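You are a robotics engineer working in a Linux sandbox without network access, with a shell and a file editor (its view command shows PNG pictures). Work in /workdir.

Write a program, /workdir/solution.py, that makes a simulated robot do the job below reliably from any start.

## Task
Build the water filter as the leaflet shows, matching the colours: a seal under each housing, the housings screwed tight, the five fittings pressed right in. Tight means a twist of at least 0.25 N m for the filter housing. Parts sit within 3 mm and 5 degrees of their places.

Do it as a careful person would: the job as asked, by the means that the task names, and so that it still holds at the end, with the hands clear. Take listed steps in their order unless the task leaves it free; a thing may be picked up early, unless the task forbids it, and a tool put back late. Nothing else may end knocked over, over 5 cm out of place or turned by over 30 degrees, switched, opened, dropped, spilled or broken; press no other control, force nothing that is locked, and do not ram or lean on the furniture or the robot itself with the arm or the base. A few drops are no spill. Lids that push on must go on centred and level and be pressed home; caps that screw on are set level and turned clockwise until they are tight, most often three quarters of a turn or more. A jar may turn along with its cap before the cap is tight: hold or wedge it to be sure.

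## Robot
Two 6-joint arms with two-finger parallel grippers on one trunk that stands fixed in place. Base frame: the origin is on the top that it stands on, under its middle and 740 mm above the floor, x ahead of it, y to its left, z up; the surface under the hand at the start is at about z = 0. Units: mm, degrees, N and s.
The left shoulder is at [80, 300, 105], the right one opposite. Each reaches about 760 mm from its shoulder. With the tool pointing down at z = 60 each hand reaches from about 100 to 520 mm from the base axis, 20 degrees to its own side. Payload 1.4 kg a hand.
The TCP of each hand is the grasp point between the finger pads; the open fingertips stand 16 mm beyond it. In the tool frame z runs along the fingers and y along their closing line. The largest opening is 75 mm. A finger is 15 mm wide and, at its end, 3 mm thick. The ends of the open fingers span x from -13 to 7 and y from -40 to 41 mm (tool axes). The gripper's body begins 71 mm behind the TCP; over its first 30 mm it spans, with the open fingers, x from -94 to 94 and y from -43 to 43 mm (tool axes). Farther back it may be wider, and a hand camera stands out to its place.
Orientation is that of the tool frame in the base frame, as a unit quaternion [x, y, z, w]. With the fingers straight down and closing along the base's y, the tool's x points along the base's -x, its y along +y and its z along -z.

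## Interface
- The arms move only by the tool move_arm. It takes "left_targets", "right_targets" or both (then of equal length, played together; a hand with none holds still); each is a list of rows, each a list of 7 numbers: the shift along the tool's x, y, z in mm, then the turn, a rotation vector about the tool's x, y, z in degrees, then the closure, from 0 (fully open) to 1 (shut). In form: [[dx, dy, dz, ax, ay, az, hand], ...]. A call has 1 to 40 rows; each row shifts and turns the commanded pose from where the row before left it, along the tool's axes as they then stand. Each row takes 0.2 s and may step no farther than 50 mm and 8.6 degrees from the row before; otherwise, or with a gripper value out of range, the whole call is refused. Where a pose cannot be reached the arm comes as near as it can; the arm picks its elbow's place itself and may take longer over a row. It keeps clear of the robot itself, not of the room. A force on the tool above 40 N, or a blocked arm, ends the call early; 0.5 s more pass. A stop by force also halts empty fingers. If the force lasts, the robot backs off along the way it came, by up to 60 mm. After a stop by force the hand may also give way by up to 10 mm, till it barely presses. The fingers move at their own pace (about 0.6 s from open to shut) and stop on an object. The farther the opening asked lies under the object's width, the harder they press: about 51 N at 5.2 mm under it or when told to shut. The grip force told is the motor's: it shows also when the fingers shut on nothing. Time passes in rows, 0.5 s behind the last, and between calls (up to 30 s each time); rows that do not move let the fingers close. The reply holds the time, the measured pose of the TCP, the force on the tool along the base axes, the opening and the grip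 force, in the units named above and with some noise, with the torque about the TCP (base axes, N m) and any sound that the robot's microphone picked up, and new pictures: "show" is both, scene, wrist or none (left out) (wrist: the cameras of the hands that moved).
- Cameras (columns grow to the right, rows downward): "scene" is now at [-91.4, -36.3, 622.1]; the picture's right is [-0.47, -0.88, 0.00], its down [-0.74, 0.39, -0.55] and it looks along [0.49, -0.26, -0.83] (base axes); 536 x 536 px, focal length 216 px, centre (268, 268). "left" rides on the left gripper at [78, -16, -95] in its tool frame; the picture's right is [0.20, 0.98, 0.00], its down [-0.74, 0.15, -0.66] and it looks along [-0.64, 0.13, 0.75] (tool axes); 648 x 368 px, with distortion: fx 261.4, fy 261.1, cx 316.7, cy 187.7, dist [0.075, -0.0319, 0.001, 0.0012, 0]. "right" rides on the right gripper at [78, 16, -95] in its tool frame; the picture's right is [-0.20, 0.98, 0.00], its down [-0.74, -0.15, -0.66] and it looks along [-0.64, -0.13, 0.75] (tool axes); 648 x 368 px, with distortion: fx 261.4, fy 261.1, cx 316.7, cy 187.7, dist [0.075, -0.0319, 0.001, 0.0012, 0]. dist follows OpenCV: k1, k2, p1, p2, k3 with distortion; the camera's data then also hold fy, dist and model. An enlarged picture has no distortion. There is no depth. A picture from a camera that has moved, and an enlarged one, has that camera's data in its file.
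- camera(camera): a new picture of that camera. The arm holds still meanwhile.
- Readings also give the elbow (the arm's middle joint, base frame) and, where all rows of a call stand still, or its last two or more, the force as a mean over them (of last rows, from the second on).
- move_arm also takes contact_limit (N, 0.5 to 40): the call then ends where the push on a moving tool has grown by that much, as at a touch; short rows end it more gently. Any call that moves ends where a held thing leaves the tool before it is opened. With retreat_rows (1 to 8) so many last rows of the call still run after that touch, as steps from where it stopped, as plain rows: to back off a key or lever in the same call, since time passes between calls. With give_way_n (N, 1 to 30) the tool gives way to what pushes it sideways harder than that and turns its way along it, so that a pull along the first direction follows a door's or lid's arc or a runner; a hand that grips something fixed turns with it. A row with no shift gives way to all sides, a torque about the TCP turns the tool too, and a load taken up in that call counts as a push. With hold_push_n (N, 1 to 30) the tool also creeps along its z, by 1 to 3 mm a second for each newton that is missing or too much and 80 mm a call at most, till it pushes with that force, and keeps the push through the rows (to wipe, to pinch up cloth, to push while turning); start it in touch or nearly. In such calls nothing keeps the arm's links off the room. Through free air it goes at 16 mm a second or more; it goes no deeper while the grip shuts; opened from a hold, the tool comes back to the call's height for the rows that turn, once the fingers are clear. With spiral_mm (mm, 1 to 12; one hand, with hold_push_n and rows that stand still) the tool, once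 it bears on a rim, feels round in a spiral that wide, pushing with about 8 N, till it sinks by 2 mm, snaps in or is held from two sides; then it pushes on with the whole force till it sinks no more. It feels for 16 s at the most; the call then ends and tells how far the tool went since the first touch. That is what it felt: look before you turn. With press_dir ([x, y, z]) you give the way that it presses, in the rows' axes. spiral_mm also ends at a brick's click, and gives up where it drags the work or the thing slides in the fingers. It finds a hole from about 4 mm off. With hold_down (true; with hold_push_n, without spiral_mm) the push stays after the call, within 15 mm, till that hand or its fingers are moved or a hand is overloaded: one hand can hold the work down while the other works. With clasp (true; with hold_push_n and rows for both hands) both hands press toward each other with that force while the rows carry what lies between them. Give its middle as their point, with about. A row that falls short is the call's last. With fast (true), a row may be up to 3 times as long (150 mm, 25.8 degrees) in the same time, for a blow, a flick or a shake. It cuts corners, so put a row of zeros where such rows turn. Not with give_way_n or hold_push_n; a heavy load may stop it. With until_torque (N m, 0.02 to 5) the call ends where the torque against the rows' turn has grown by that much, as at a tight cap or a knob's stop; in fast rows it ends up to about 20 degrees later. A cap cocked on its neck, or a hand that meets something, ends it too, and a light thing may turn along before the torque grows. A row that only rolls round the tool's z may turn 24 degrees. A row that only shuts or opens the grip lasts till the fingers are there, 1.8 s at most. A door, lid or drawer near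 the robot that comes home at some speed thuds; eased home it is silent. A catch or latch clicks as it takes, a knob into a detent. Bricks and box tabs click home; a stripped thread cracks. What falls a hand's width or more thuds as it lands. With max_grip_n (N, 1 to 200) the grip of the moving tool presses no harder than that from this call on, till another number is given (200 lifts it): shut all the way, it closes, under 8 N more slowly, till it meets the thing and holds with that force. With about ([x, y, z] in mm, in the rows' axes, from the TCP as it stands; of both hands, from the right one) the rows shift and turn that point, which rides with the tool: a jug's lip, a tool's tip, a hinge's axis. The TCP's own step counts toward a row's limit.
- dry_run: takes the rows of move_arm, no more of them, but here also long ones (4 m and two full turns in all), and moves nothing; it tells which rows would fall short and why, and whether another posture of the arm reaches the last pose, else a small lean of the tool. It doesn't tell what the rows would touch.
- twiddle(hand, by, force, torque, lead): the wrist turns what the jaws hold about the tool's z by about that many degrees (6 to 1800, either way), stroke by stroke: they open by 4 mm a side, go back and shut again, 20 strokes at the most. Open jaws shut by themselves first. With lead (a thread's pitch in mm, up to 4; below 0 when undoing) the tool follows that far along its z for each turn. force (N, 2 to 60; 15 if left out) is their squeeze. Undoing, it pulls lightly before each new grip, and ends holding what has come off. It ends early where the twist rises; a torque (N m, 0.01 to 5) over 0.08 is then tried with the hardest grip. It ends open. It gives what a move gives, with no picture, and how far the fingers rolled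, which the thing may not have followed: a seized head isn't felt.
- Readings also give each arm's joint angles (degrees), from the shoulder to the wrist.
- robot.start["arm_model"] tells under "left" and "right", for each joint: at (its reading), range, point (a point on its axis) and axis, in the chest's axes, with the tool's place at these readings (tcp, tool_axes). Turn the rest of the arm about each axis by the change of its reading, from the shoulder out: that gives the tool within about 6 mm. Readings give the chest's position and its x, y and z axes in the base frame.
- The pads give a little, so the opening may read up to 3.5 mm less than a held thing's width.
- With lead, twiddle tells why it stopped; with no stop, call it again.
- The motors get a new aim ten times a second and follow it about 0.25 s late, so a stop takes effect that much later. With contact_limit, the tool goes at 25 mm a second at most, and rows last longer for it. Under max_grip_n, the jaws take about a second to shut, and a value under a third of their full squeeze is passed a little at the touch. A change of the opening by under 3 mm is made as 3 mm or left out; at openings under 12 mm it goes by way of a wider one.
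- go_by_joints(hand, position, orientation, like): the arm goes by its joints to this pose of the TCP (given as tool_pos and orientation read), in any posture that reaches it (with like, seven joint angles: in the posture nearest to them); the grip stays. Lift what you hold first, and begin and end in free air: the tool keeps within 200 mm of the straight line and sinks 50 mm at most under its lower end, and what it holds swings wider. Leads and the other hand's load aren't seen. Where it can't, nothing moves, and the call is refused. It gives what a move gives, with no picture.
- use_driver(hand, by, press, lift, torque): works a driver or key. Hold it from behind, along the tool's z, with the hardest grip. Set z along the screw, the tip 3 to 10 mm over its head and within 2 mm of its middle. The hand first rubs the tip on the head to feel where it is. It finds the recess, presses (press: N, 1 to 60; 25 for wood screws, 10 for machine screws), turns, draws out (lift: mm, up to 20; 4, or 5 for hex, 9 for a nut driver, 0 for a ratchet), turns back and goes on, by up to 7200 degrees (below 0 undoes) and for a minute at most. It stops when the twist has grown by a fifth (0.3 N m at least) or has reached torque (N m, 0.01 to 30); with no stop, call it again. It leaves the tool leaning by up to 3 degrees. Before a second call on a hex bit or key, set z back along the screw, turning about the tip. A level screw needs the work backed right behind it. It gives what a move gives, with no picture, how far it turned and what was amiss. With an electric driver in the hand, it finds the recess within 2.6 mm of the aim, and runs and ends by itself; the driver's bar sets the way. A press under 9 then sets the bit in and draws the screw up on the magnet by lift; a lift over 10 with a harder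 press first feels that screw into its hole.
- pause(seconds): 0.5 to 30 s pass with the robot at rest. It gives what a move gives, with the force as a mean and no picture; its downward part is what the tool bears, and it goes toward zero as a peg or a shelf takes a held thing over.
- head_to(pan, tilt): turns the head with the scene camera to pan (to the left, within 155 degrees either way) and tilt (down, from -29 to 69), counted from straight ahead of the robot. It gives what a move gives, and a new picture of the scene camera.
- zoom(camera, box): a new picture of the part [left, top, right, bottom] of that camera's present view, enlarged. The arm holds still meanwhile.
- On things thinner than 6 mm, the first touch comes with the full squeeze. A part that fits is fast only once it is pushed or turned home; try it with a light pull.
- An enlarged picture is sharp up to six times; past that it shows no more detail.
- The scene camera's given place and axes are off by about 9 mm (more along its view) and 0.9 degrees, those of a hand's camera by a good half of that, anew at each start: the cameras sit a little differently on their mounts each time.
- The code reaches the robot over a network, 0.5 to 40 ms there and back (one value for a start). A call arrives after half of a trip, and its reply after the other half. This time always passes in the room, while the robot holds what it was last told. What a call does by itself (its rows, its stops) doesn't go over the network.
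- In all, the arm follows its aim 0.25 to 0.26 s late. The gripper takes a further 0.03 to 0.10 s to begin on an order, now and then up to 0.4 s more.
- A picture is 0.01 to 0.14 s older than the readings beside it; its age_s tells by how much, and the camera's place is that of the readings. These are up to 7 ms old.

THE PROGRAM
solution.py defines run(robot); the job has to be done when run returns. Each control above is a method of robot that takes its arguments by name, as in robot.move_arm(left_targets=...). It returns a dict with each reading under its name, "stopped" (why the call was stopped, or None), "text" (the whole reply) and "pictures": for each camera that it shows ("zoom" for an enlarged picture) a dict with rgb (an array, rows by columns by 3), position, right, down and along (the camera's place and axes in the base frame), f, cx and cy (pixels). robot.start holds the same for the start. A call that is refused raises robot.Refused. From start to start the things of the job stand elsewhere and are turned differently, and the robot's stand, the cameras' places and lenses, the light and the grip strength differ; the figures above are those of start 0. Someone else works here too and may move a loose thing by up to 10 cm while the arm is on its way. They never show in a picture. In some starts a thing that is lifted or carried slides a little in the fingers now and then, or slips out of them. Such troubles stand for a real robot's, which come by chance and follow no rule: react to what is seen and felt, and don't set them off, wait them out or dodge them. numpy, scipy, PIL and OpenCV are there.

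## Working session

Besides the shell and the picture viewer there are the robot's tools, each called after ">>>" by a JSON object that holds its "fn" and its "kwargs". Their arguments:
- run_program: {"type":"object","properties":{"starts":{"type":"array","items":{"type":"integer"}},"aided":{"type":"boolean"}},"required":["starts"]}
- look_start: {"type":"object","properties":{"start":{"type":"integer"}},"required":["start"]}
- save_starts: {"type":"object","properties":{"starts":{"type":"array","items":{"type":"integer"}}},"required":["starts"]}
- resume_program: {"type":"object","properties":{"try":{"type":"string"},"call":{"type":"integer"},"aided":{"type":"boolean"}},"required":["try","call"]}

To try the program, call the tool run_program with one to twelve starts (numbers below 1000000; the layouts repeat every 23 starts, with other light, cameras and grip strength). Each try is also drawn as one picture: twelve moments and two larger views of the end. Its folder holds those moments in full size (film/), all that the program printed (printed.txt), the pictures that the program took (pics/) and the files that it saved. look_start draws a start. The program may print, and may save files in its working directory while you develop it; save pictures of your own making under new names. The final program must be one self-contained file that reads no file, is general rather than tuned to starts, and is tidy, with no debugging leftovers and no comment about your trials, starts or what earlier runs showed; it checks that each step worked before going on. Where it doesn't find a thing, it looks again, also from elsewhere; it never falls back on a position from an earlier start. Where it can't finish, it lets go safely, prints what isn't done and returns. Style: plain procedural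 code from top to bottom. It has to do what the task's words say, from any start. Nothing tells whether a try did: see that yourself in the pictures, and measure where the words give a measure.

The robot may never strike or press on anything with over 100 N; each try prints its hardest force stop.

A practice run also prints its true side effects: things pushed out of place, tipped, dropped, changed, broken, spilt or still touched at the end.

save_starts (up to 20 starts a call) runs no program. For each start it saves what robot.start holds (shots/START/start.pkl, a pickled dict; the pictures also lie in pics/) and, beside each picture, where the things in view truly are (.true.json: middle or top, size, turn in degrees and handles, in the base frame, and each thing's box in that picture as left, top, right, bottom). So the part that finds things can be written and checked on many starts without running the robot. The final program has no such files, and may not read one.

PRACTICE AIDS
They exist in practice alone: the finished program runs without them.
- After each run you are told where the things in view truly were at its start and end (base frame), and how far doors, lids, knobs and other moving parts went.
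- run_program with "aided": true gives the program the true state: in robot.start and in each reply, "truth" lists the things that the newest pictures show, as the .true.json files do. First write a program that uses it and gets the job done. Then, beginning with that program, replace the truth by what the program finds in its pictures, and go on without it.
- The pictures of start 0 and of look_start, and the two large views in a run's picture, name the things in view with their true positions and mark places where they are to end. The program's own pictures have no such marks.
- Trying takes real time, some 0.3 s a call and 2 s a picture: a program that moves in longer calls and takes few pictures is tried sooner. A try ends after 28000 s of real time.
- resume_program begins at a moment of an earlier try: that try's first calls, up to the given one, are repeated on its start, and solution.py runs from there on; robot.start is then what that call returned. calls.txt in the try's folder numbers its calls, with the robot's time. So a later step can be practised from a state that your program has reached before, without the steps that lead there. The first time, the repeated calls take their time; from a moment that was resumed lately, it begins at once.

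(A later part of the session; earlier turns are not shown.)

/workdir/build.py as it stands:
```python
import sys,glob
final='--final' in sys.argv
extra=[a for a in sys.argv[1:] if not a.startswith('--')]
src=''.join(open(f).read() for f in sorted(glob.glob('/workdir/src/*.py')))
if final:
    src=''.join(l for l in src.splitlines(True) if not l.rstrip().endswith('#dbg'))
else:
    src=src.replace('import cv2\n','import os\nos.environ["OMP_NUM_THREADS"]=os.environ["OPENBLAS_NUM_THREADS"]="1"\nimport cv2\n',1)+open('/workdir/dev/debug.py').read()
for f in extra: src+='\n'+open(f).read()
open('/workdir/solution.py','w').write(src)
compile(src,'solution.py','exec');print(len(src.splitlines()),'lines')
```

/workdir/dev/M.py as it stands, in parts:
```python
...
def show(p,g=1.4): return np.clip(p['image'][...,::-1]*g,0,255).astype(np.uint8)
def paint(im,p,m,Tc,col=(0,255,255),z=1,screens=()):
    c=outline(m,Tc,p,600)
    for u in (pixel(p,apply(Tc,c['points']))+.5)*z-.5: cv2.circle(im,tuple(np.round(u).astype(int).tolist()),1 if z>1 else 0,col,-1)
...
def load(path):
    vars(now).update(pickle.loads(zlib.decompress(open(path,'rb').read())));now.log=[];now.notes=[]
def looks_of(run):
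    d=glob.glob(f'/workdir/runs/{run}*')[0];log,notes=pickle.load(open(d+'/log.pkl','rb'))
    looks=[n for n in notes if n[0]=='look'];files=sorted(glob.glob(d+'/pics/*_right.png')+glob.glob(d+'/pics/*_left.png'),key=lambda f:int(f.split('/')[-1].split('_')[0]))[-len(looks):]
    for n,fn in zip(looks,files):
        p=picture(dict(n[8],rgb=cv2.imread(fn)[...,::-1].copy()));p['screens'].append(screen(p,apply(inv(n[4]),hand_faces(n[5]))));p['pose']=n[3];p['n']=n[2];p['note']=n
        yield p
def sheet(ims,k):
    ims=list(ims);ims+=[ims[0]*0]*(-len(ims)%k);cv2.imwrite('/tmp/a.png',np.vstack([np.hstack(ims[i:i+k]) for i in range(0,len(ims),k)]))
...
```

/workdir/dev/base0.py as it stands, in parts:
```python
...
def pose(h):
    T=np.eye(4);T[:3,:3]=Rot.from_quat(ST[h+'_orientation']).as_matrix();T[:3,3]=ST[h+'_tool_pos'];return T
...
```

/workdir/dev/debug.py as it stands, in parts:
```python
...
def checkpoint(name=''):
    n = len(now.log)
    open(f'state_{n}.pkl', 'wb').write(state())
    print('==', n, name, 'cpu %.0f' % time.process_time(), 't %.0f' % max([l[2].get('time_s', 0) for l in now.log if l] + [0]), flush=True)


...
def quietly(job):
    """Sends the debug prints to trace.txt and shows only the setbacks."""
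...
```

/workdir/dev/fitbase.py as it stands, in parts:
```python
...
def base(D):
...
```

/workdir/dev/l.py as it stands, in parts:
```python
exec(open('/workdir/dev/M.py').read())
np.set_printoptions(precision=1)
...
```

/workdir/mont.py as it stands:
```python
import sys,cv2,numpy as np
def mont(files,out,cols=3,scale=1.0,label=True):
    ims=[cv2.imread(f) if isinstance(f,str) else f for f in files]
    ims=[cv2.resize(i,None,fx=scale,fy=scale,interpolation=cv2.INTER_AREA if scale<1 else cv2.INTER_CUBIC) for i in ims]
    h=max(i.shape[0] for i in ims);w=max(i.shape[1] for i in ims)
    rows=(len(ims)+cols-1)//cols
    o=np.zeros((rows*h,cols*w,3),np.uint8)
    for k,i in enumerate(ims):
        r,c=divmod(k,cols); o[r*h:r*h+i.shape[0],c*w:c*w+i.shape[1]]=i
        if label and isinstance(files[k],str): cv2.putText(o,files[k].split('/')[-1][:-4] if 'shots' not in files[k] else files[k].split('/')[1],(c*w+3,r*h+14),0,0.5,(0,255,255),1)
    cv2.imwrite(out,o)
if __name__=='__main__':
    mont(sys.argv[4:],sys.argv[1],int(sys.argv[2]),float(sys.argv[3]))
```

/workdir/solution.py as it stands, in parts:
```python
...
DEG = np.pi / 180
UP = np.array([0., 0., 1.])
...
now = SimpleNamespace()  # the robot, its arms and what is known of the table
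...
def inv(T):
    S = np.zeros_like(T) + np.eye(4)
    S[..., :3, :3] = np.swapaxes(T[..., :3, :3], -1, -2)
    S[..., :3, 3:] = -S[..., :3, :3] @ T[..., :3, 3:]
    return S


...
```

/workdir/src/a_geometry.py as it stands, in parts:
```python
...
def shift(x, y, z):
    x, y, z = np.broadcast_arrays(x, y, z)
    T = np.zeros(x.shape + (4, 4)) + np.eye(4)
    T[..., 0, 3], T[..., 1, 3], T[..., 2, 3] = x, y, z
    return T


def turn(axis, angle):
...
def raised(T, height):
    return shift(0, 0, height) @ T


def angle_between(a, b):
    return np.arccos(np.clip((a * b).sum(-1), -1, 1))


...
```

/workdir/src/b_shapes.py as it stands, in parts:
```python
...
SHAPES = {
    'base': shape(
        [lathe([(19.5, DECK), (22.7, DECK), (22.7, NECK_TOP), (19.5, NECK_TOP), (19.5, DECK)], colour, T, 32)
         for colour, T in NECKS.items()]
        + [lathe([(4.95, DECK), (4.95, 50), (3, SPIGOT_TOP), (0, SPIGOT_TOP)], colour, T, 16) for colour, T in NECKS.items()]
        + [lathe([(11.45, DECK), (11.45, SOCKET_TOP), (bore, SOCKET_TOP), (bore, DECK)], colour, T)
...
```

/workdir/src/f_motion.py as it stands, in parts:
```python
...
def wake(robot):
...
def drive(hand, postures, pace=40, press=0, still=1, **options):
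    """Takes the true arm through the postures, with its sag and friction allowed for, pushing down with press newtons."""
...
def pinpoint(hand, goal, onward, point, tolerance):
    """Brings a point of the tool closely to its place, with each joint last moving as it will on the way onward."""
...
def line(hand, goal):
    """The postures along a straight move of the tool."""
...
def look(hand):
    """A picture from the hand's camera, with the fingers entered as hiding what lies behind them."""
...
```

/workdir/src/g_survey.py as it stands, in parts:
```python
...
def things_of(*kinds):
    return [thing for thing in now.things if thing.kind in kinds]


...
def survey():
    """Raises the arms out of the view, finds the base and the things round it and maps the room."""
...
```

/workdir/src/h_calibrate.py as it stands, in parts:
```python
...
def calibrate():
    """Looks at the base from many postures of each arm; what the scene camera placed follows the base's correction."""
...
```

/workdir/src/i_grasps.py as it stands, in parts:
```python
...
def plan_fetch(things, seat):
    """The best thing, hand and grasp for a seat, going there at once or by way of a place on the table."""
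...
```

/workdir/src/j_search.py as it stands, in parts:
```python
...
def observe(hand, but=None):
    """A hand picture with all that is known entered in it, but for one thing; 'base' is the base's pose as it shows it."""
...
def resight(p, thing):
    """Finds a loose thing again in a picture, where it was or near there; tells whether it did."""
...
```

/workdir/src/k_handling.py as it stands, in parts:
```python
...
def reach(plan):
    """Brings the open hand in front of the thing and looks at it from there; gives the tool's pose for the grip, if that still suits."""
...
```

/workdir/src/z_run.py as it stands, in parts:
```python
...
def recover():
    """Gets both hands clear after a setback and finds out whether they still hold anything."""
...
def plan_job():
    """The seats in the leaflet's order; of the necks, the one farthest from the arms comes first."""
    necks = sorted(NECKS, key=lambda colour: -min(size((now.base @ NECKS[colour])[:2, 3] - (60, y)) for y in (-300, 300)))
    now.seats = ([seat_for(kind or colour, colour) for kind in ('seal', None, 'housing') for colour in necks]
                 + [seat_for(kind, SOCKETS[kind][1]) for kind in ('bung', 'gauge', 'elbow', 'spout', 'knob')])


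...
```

```bash
cd /workdir && cat > /tmp/e1.py <<'E'
def soft(f,*a,**k):
    try: f(*a,**k);return ''
    except RuntimeError as e: return 'X'
def gf(h):
    r=[l for l in now.log if l and h+'_grip_force' in l[2]][-1][2];return '%.1f/%.0fN'%(r[h+'_opening'],r[h+'_grip_force'])
VAR=[(4.7,200,0),(0,6,0),(0,15,0),(3.7,200,0),(0,200,0),(4.7,200,1),(0,6,1)]
def go(robot):
    wake(robot);survey();calibrate();plan_job();checkpoint('prepared')
    seat=now.seats[0];k0=int(abs(now.base[1,3]))
    for k in range(14):
        ts=[t for t in things_of('seal') if t.pose[2,3]>12]
        if not ts: break
        thing=ts[k%len(ts)];o,f,up=VAR[(k+k0)%len(VAR)]
        plan=plan_fetch([thing],seat);hand,grasp=plan.hand,plan.grasp;arm=now.arms[hand];now.stale=False
        try:
            tool=reach(plan)
            if tool is None: continue
            src=thing.pose
            pinpoint(hand, tool @ shift(*grasp.back * .8), tool, (0, 0, 0), 1.5)
            drive(hand, line(hand, tool), 8, still=2)
            drive(hand, line(hand, raised(tool, -2.5)), 5, press=3.5, still=2)
            if up: drive(hand, line(hand, raised(tool,-1))[-1:], 5, still=2)
            z=(inv(tool)@arm.tool)[:3,3];fz=arm.force[2];look(hand);n=len(now.log)
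            s=soft(grip,hand,o,f);s+=gf(hand)
            s+=' '+soft(grip,hand,o,f)+gf(hand);look(hand)
            arm.held,arm.in_hand,arm.grasp,thing.pose=thing,inv(grasp.tool),grasp,None
            x=soft(drive,hand,line(hand,raised(tool,25)),10)
            if x: x+=soft(drive,hand,line(hand,raised(tool,25)),10)
            p=observe(hand);s+=' lift '+x+gf(hand)+' '+str(bool(p['held']))
            if p['held']:
                x=''
                for d in (1,-1,0): x+=soft(drive,hand,line(hand,shift(0,d*4,25+60*abs(d))@tool@turn(2,d*.25)),40,still=0)
                p=observe(hand);s+=' shake '+x+gf(hand)+' '+str(bool(p['held']))+' %.0fdeg'%(angle_between((arm.tool@arm.in_hand)[:3,2],UP)/DEG)
            print('RES',n,(o,f,up),z,'%.0f'%fz,s)
            if p['held']:
                soft(pinpoint,hand,raised(src,8)@inv(arm.in_hand),src@inv(arm.in_hand),(0,0,0),1.5);soft(drive,hand,line(hand,raised(src,1)@inv(arm.in_hand)),6,still=2)
            arm.held=None;thing.pose=src;soft(grip,hand,18);soft(drive,hand,line(hand,raised(arm.tool,28)),10)
            resight(observe(hand,thing),thing)
        except RuntimeError as e: print('ERR',e);arm.held=None;recover()
def run(robot):
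    quietly(lambda: go(robot))
E
python build.py /tmp/e1.py
```

```text
2011 lines
```

>>> {"fn": "run_program", "kwargs": {"starts": [9,15,22]}}

```text
start 9: the program ran to its end; ended at 576 s after 326 calls; force stops 1, the hardest at 40 N; side effects: none; picture: runs/030_start9/film.png
truly, at the start (base frame, mm): filter base middle [293.0, -165.0, 27.0], turned -90.0 degrees; seal ring middle [426.0, -78.0, 19.0], turned 90.0 degrees; sediment cartridge middle [502.0, 168.0, 48.0], turned 16.0 degrees; seal ring middle [426.0, -165.0, 19.0], turned 90.0 degrees; carbon cartridge middle [478.0, 18.0, 48.0], turned -82.0 degrees; seal ring middle [426.0, -252.0, 19.0], turned 90.0 degrees; resin cartridge middle [135.0, -63.0, 48.0], turned 61.0 degrees; filter housing middle [246.0, 99.0, 28.0], turned 23.0 degrees; filter housing middle [412.0, 10.0, 28.0], turned 90.0 degrees; filter housing middle [428.0, 109.0, 53.0], turned 100.0 degrees; inlet elbow middle [207.0, -339.0, 8.0], turned -61.0 degrees; pressure gauge middle [493.0, -314.0, 19.0], turned -64.0 degrees; drain bung middle [514.0, -150.0, 11.0], turned -80.0 degrees; tap knob middle [505.0, -236.0, 15.0], turned 68.0 degrees; swan spout middle [276.0, -427.0, 75.0], turned -99.0 degrees; spark plug middle [398.0, 292.0, 38.0], turned 90.0 degrees
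truly, at the end (base frame, mm): filter base middle [293.0, -165.0, 27.0], turned -90.0 degrees; seal ring middle [431.0, -79.0, 19.0], turned -1.0 degrees; sediment cartridge middle [502.0, 168.0, 48.0], turned 16.0 degrees; seal ring middle [434.0, -172.0, 18.0], turned 77.0 degrees; carbon cartridge middle [478.0, 18.0, 48.0], turned -82.0 degrees; seal ring middle [425.0, -256.0, 19.0], turned 71.0 degrees; resin cartridge middle [135.0, -63.0, 48.0], turned 61.0 degrees; filter housing middle [246.0, 99.0, 28.0], turned 23.0 degrees; filter housing middle [405.0, 18.0, 28.0], turned 180.0 degrees; filter housing middle [428.0, 109.0, 53.0], turned 100.0 degrees; inlet elbow middle [207.0, -339.0, 8.0], turned -61.0 degrees; pressure gauge middle [493.0, -314.0, 19.0], turned -64.0 degrees; drain bung middle [514.0, -150.0, 11.0], turned -80.0 degrees; tap knob middle [505.0, -236.0, 15.0], turned 68.0 degrees; swan spout middle [276.0, -427.0, 75.0], turned -99.0 degrees; seal board middle [428.0, -168.0, 9.0], turned -91.0 degrees
 calls 326 cpu 28

start 15: the program ran to its end; ended at 236 s after 113 calls; force stops 0; side effects: none; picture: runs/030_start15/film.png
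truly, at the start (base frame, mm): filter base middle [293.0, -115.0, 27.0], turned -90.0 degrees; seal ring middle [428.0, -34.0, 19.0], turned 87.0 degrees; sediment cartridge middle [165.0, 54.0, 48.0], turned -97.0 degrees; seal ring middle [423.0, -120.0, 19.0], turned 87.0 degrees; carbon cartridge middle [105.0, -11.0, 48.0], turned -17.0 degrees; seal ring middle [417.0, -207.0, 19.0], turned 87.0 degrees; resin cartridge middle [122.0, -114.0, 48.0], turned -163.0 degrees; filter housing middle [261.0, 174.0, 28.0], turned 69.0 degrees; filter housing middle [373.0, 93.0, 28.0], turned -178.0 degrees; filter housing middle [489.0, 183.0, 28.0], turned -109.0 degrees; inlet elbow middle [176.0, -297.0, 8.0], turned -154.0 degrees; pressure gauge middle [441.0, -373.0, 27.0], turned 10.0 degrees; drain bung middle [185.0, -122.0, 11.0], turned -10.0 degrees; tap knob middle [502.0, -257.0, 15.0], turned -71.0 degrees; swan spout middle [231.0, -377.0, 75.0], turned -89.0 degrees; pilot nozzle middle [398.0, 300.0, 38.0], turned 90.0 degrees
truly, at the end (base frame, mm): filter base middle [293.0, -115.0, 27.0], turned -90.0 degrees; seal ring middle [454.0, -22.0, 14.0], turned -56.0 degrees; sediment cartridge middle [165.0, 54.0, 48.0], turned -97.0 degrees; seal ring middle [423.0, -121.0, 19.0], turned 7.0 degrees; carbon cartridge middle [105.0, -11.0, 48.0], turned -17.0 degrees; seal ring middle [418.0, -209.0, 19.0], turned 79.0 degrees; resin cartridge middle [122.0, -114.0, 48.0], turned -163.0 degrees; filter housing middle [261.0, 174.0, 28.0], turned 69.0 degrees; filter housing middle [373.0, 93.0, 28.0], turned -178.0 degrees; filter housing middle [489.0, 183.0, 28.0], turned -109.0 degrees; pressure gauge middle [441.0, -373.0, 27.0], turned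 10.0 degrees; drain bung middle [185.0, -122.0, 11.0], turned -10.0 degrees; tap knob middle [502.0, -257.0, 15.0], turned -71.0 degrees; swan spout middle [231.0, -377.0, 75.0], turned -89.0 degrees; seal board middle [422.0, -120.0, 9.0], turned -93.0 degrees; water filter leaflet middle [641.0, -114.0, 133.0], turned -92.0 degrees
CRASH Traceback (most recent call last): | File "solution.py", line 1955, in quietly | job() | File "solution.py", line 2011, in <lambda> | quietly(lambda: go(robot)) | File "solution.py", line 1981, in go | ts=[t for t in things_of('seal') if t.pose[2,3]>12] | TypeError: 'NoneType' object is not subscriptable
 calls 113 cpu 27

start 22: the program ran to its end; ended at 483 s after 253 calls; force stops 0; side effects: none; picture: runs/030_start22/film.png
truly, at the start (base frame, mm): filter base middle [293.0, -115.0, 27.0], turned -90.0 degrees; seal ring middle [426.0, -28.0, 19.0], turned 90.0 degrees; sediment cartridge middle [138.0, -73.0, 48.0], turned 131.0 degrees; seal ring middle [426.0, -115.0, 19.0], turned 90.0 degrees; carbon cartridge middle [512.0, 23.0, 48.0], turned 30.0 degrees; seal ring middle [426.0, -202.0, 19.0], turned 90.0 degrees; resin cartridge middle [273.0, 86.0, 48.0], turned -132.0 degrees; filter housing middle [144.0, 61.0, 28.0], turned -22.0 degrees; filter housing middle [362.0, 106.0, 28.0], turned 146.0 degrees; filter housing middle [475.0, 154.0, 28.0], turned 40.0 degrees; inlet elbow middle [499.0, -261.0, 8.0], turned -90.0 degrees; pressure gauge middle [609.0, -357.0, 19.0], turned -109.0 degrees; drain bung middle [494.0, -111.0, 11.0], turned -88.0 degrees; tap knob middle [413.0, -408.0, 15.0], turned -66.0 degrees; swan spout middle [258.0, -360.0, 75.0], turned -90.0 degrees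; pilot nozzle middle [398.0, 300.0, 38.0], turned 90.0 degrees
truly, at the end (base frame, mm): filter base middle [293.0, -115.0, 27.0], turned -90.0 degrees; seal ring middle [451.0, -11.0, 11.0], turned -44.0 degrees; sediment cartridge middle [138.0, -73.0, 48.0], turned 131.0 degrees; seal ring middle [402.0, -94.0, 20.0], turned 16.0 degrees; carbon cartridge middle [536.0, 34.0, 48.0], turned 25.0 degrees; seal ring middle [424.0, -137.0, 17.0], turned -76.0 degrees; resin cartridge middle [273.0, 86.0, 48.0], turned -132.0 degrees; filter housing middle [144.0, 61.0, 28.0], turned -22.0 degrees; filter housing middle [362.0, 106.0, 28.0], turned 146.0 degrees; filter housing middle [475.0, 154.0, 28.0], turned 40.0 degrees; inlet elbow middle [499.0, -261.0, 8.0], turned -90.0 degrees; pressure gauge middle [609.0, -357.0, 19.0], turned -109.0 degrees; drain bung middle [494.0, -111.0, 11.0], turned -88.0 degrees; tap knob middle [413.0, -408.0, 15.0], turned -66.0 degrees; swan spout middle [258.0, -360.0, 75.0], turned -90.0 degrees; seal board middle [415.0, -118.0, 9.0], turned -85.0 degrees
CRASH Traceback (most recent call last): | File "solution.py", line 1955, in quietly | job() | File "solution.py", line 2011, in <lambda> | quietly(lambda: go(robot)) | File "solution.py", line 1981, in go | ts=[t for t in things_of('seal') if t.pose[2,3]>12] | TypeError: 'NoneType' object is not subscriptable
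 calls 253 cpu 34
```

```bash
cd /workdir && for s in 9 15 22; do grep -hE "^RES|^ERR" runs/030_start$s/trace.txt | sed "s/^RES/$s/"; done | sort -k3,5 | cut -c1-150
```

```text
22 101 (0, 15, 0) [ 0.3 -0.8  1.4] 5 5.0/18N 5.0/18N lift 5.0/18N True shake 5.0/17N True 3deg
22 224 (0, 15, 0) [ 1.4 -0.6 -1.7] 9 5.2/17N 5.2/17N lift 5.2/16N False
9 225 (0, 15, 0) [ 0.1 -0.2 -1.6] 9 4.9/19N 4.9/19N lift 4.9/19N True shake 4.9/19N True 3deg
9 77 (0, 15, 0) [-0.4 -0.5 -0.6] 8 4.9/19N 4.9/19N lift 4.9/19N True shake 4.9/19N True 6deg
22 142 (0, 200, 0) [-0.6 -0.9  2.5] 6 4.1/57N 4.0/57N lift 4.0/57N True shake X0.0/43N False 2deg
9 119 (0, 200, 0) [ 0.1  0.7 -1.3] 10 X6.8/0N 4.2/60N lift 4.2/60N True shake 3.8/60N True 3deg
9 265 (0, 200, 0) [-0.2  0.9 -1.1] 8 4.2/59N 4.2/60N lift 4.2/60N True shake 4.2/60N True 2deg
15 99 (0, 6, 0) [-0.9  0.5  4. ] 6 5.2/7N 5.2/7N lift 5.2/7N True shake 5.2/8N True 2deg
22 199 (0, 6, 0) [-0.2  0.7  2.8] 5 5.4/7N 5.4/7N lift 5.4/7N True shake X5.4/8N True 11deg
22 80 (0, 6, 0) [-0.6  0.2  1.5] 4 5.2/8N 5.2/8N lift 5.4/8N True shake 5.4/8N True 3deg
9 204 (0, 6, 0) [-0.3 -0.1 -1.4] 9 4.2/60N 4.9/10N lift 4.9/10N True shake 4.9/11N True 2deg
9 57 (0, 6, 0) [-0.3  0.4 -1.1] 8 5.7/4N 5.7/4N lift 5.7/5N True shake 5.7/5N True 3deg
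15 57 (0, 6, 1) [0.7 0.5 1.9] -0 4.7/8N 4.7/8N lift 4.7/8N True shake 4.7/8N True 1deg
22 165 (0, 6, 1) [ 0.3 -0.6  0.4] 1 5.2/8N 5.2/8N lift 5.2/8N False
9 163 (0, 6, 1) [-0.2  0.4 -1.7] 4 5.3/11N 5.3/10N lift 5.3/11N True shake 5.3/11N True 1deg
9 309 (0, 6, 1) [-0.8  0.3 -1.5] 3 4.9/8N 4.9/8N lift 4.9/9N True shake 4.9/8N True 3deg
22 122 (3.7, 200, 0) [-1.3  0.4  1.3] 7 5.0/7N 5.0/7N lift 5.0/7N True shake 5.0/7N True 4deg
9 245 (3.7, 200, 0) [ 0.9  1.2 -0.9] 8 5.3/10N 5.3/10N lift 5.3/10N True shake 5.3/10N True 2deg
9 98 (3.7, 200, 0) [ 1.  -0.2 -0.9] 6 5.3/10N 5.3/9N lift 5.3/10N True shake 5.3/10N True 1deg
15 77 (4.7, 200, 0) [0.1 0.2 3.4] 6 X4.2/48N 4.2/48N lift 4.2/48N True shake 4.2/49N True 1deg
22 181 (4.7, 200, 0) [-0.7  0.1  4.3] 3 5.9/8N 5.9/7N lift 5.8/7N True shake 5.9/7N False 9deg
22 55 (4.7, 200, 0) [-0.2  0.6  1.5] 8 5.2/5N 5.2/4N lift 5.2/5N True shake 5.2/5N True 4deg
9 184 (4.7, 200, 0) [-0.6 -0.1 -1.1] 7 5.3/7N 5.3/6N lift 5.3/6N True shake 5.3/6N True 3deg
9 142 (4.7, 200, 1) [-0.3  0.1 -1. ] 2 5.3/8N 5.3/8N lift 5.3/8N True shake 5.3/7N True 3deg
9 287 (4.7, 200, 1) [ 0.6  0.3 -1.7] 2 5.3/8N 5.3/9N lift 5.3/8N True shake 5.3/8N True 2deg
ERR a place is out of reach
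ERR a place is out of reach
ERR a place is out of reach
```

```bash
cd /workdir && grep -B2 -A1 -E "STOP" runs/030_start9/trace.txt | cut -c1-150 | head -12; grep -B3 -E "^RES (165|181|224|199)" runs/030_start22/trace.txt | cut -c1-120; cat > /tmp/x.py <<'E'
exec(open('/workdir/dev/M.py').read())
log,notes=pickle.load(open('/workdir/runs/030_start22/log.pkl','rb'))
F={f[1]:f[3] for f in notes if f[0]=='fit' and f[2]=='seal'}
ims=[]
for p in looks_of('030_start22'):
    if p['n'] in (165,168,170,181,186,190,199,204,209,224,227,229):
        im=show(p,1.2)
        if p['n'] in F: paint(im,p,SHAPES['seal'],F[p['n']])
        im=cv2.resize(im[50:260,180:460],None,fx=1.4,fy=1.4);cv2.putText(im,str(p['n']),(5,20),0,.6,(0,0,255),2);ims.append(im)
sheet(ims,3)
E
python /tmp/x.py
```

```text
  seen 113 seal 0.81 0.96 [418.9 -77.9  18.4] [ 0.5 -2.4 -0.2] [-0. -0.  1.]
  seen 115 seal 0.88 0.98 [ 419.3 -249.8   17.6] [ 2.3  1.7 -0.1] [-0. -0.  1.]
STOP 120  [ 1.4 -0.3 -0.3] [ 0.2  2.   1.7 -2.9  0.1 -0.6]
  held 124 0.64 [ 2.7  0.4 -0.5] 2.2
  held 128 0.68 [-0.4  0.1 -0. ] 0.3
RES 119 (0, 200, 0) [ 0.1  0.7 -1.3] 10 X6.8/0N 4.2/60N lift 4.2/60N True shake 3.8/60N True 3deg
STOP 130  [1.4 0.  0.2] [ 0.4  0.9  1.1 -1.3 -0.8  0.8]
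  seen 133 seal 0.83 0.98 [ 414.2 -251.1   17.9] [-5.  -1.2  0.3] [-0.  0.  1.]
  seen 157 seal 0.25 0.54 [443.7 -23.8  18.5] [26.7  9.1  0.4] [ 0. -0.  1.]
  seen 159 seal 0.47 0.86 [ 413.2 -131.6   16.6] [ 3.4  1.3 -1. ] [0.1 0.  1. ]
  held 170 0.53 [ 5.1  1.6 -8.6] 3.4
RES 165 (0, 6, 1) [ 0.3 -0.6  0.4] 1 5.2/8N 5.2/8N lift 5.2/8N False
--
  seen 175 seal 0.77 0.99 [ 411.9 -179.7   20.3] [0.2 0.8 1.2] [ 0. -0.  1.]
  held 186 0.54 [-9.6 -0.7  0.5] 9.3
  held 190 0.15 [ 2.2 -3.5 10.4] 17.6
RES 181 (4.7, 200, 0) [-0.7  0.1  4.3] 3 5.9/8N 5.9/7N lift 5.8/7N True shake 5.9/7N False 9deg
--
right hand out of reach, approached as far as the arm can: row 5 (row 5: joint 4 at its end (1 is at the shoulder); shor
right joints allow a turn about the tool' [0.3 0.3 0.1] [ -1.3   4.7  -7.    1.6   0.1 -25. ]
  held 208 0.61 [ 0.3 -0.1 -0.4] 0.4
RES 199 (0, 6, 0) [-0.2  0.7  2.8] 5 5.4/7N 5.4/7N lift 5.4/7N True shake X5.4/8N True 11deg
  seen 216 seal 0.69 0.90 [ 412.8 -122.6   17.6] [ 1.3  3.2 -0. ] [0.1 0.1 1. ]
  seen 220 seal 0.80 0.99 [ 404.6 -163.2   20.6] [-0.8  7.5  0.9] [ 0.  -0.1  1. ]
  held 229 0.06 [-2.3 -0.5 -0.1] 0.8
RES 224 (0, 15, 0) [ 1.4 -0.6 -1.7] 9 5.2/17N 5.2/17N lift 5.2/16N False
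```

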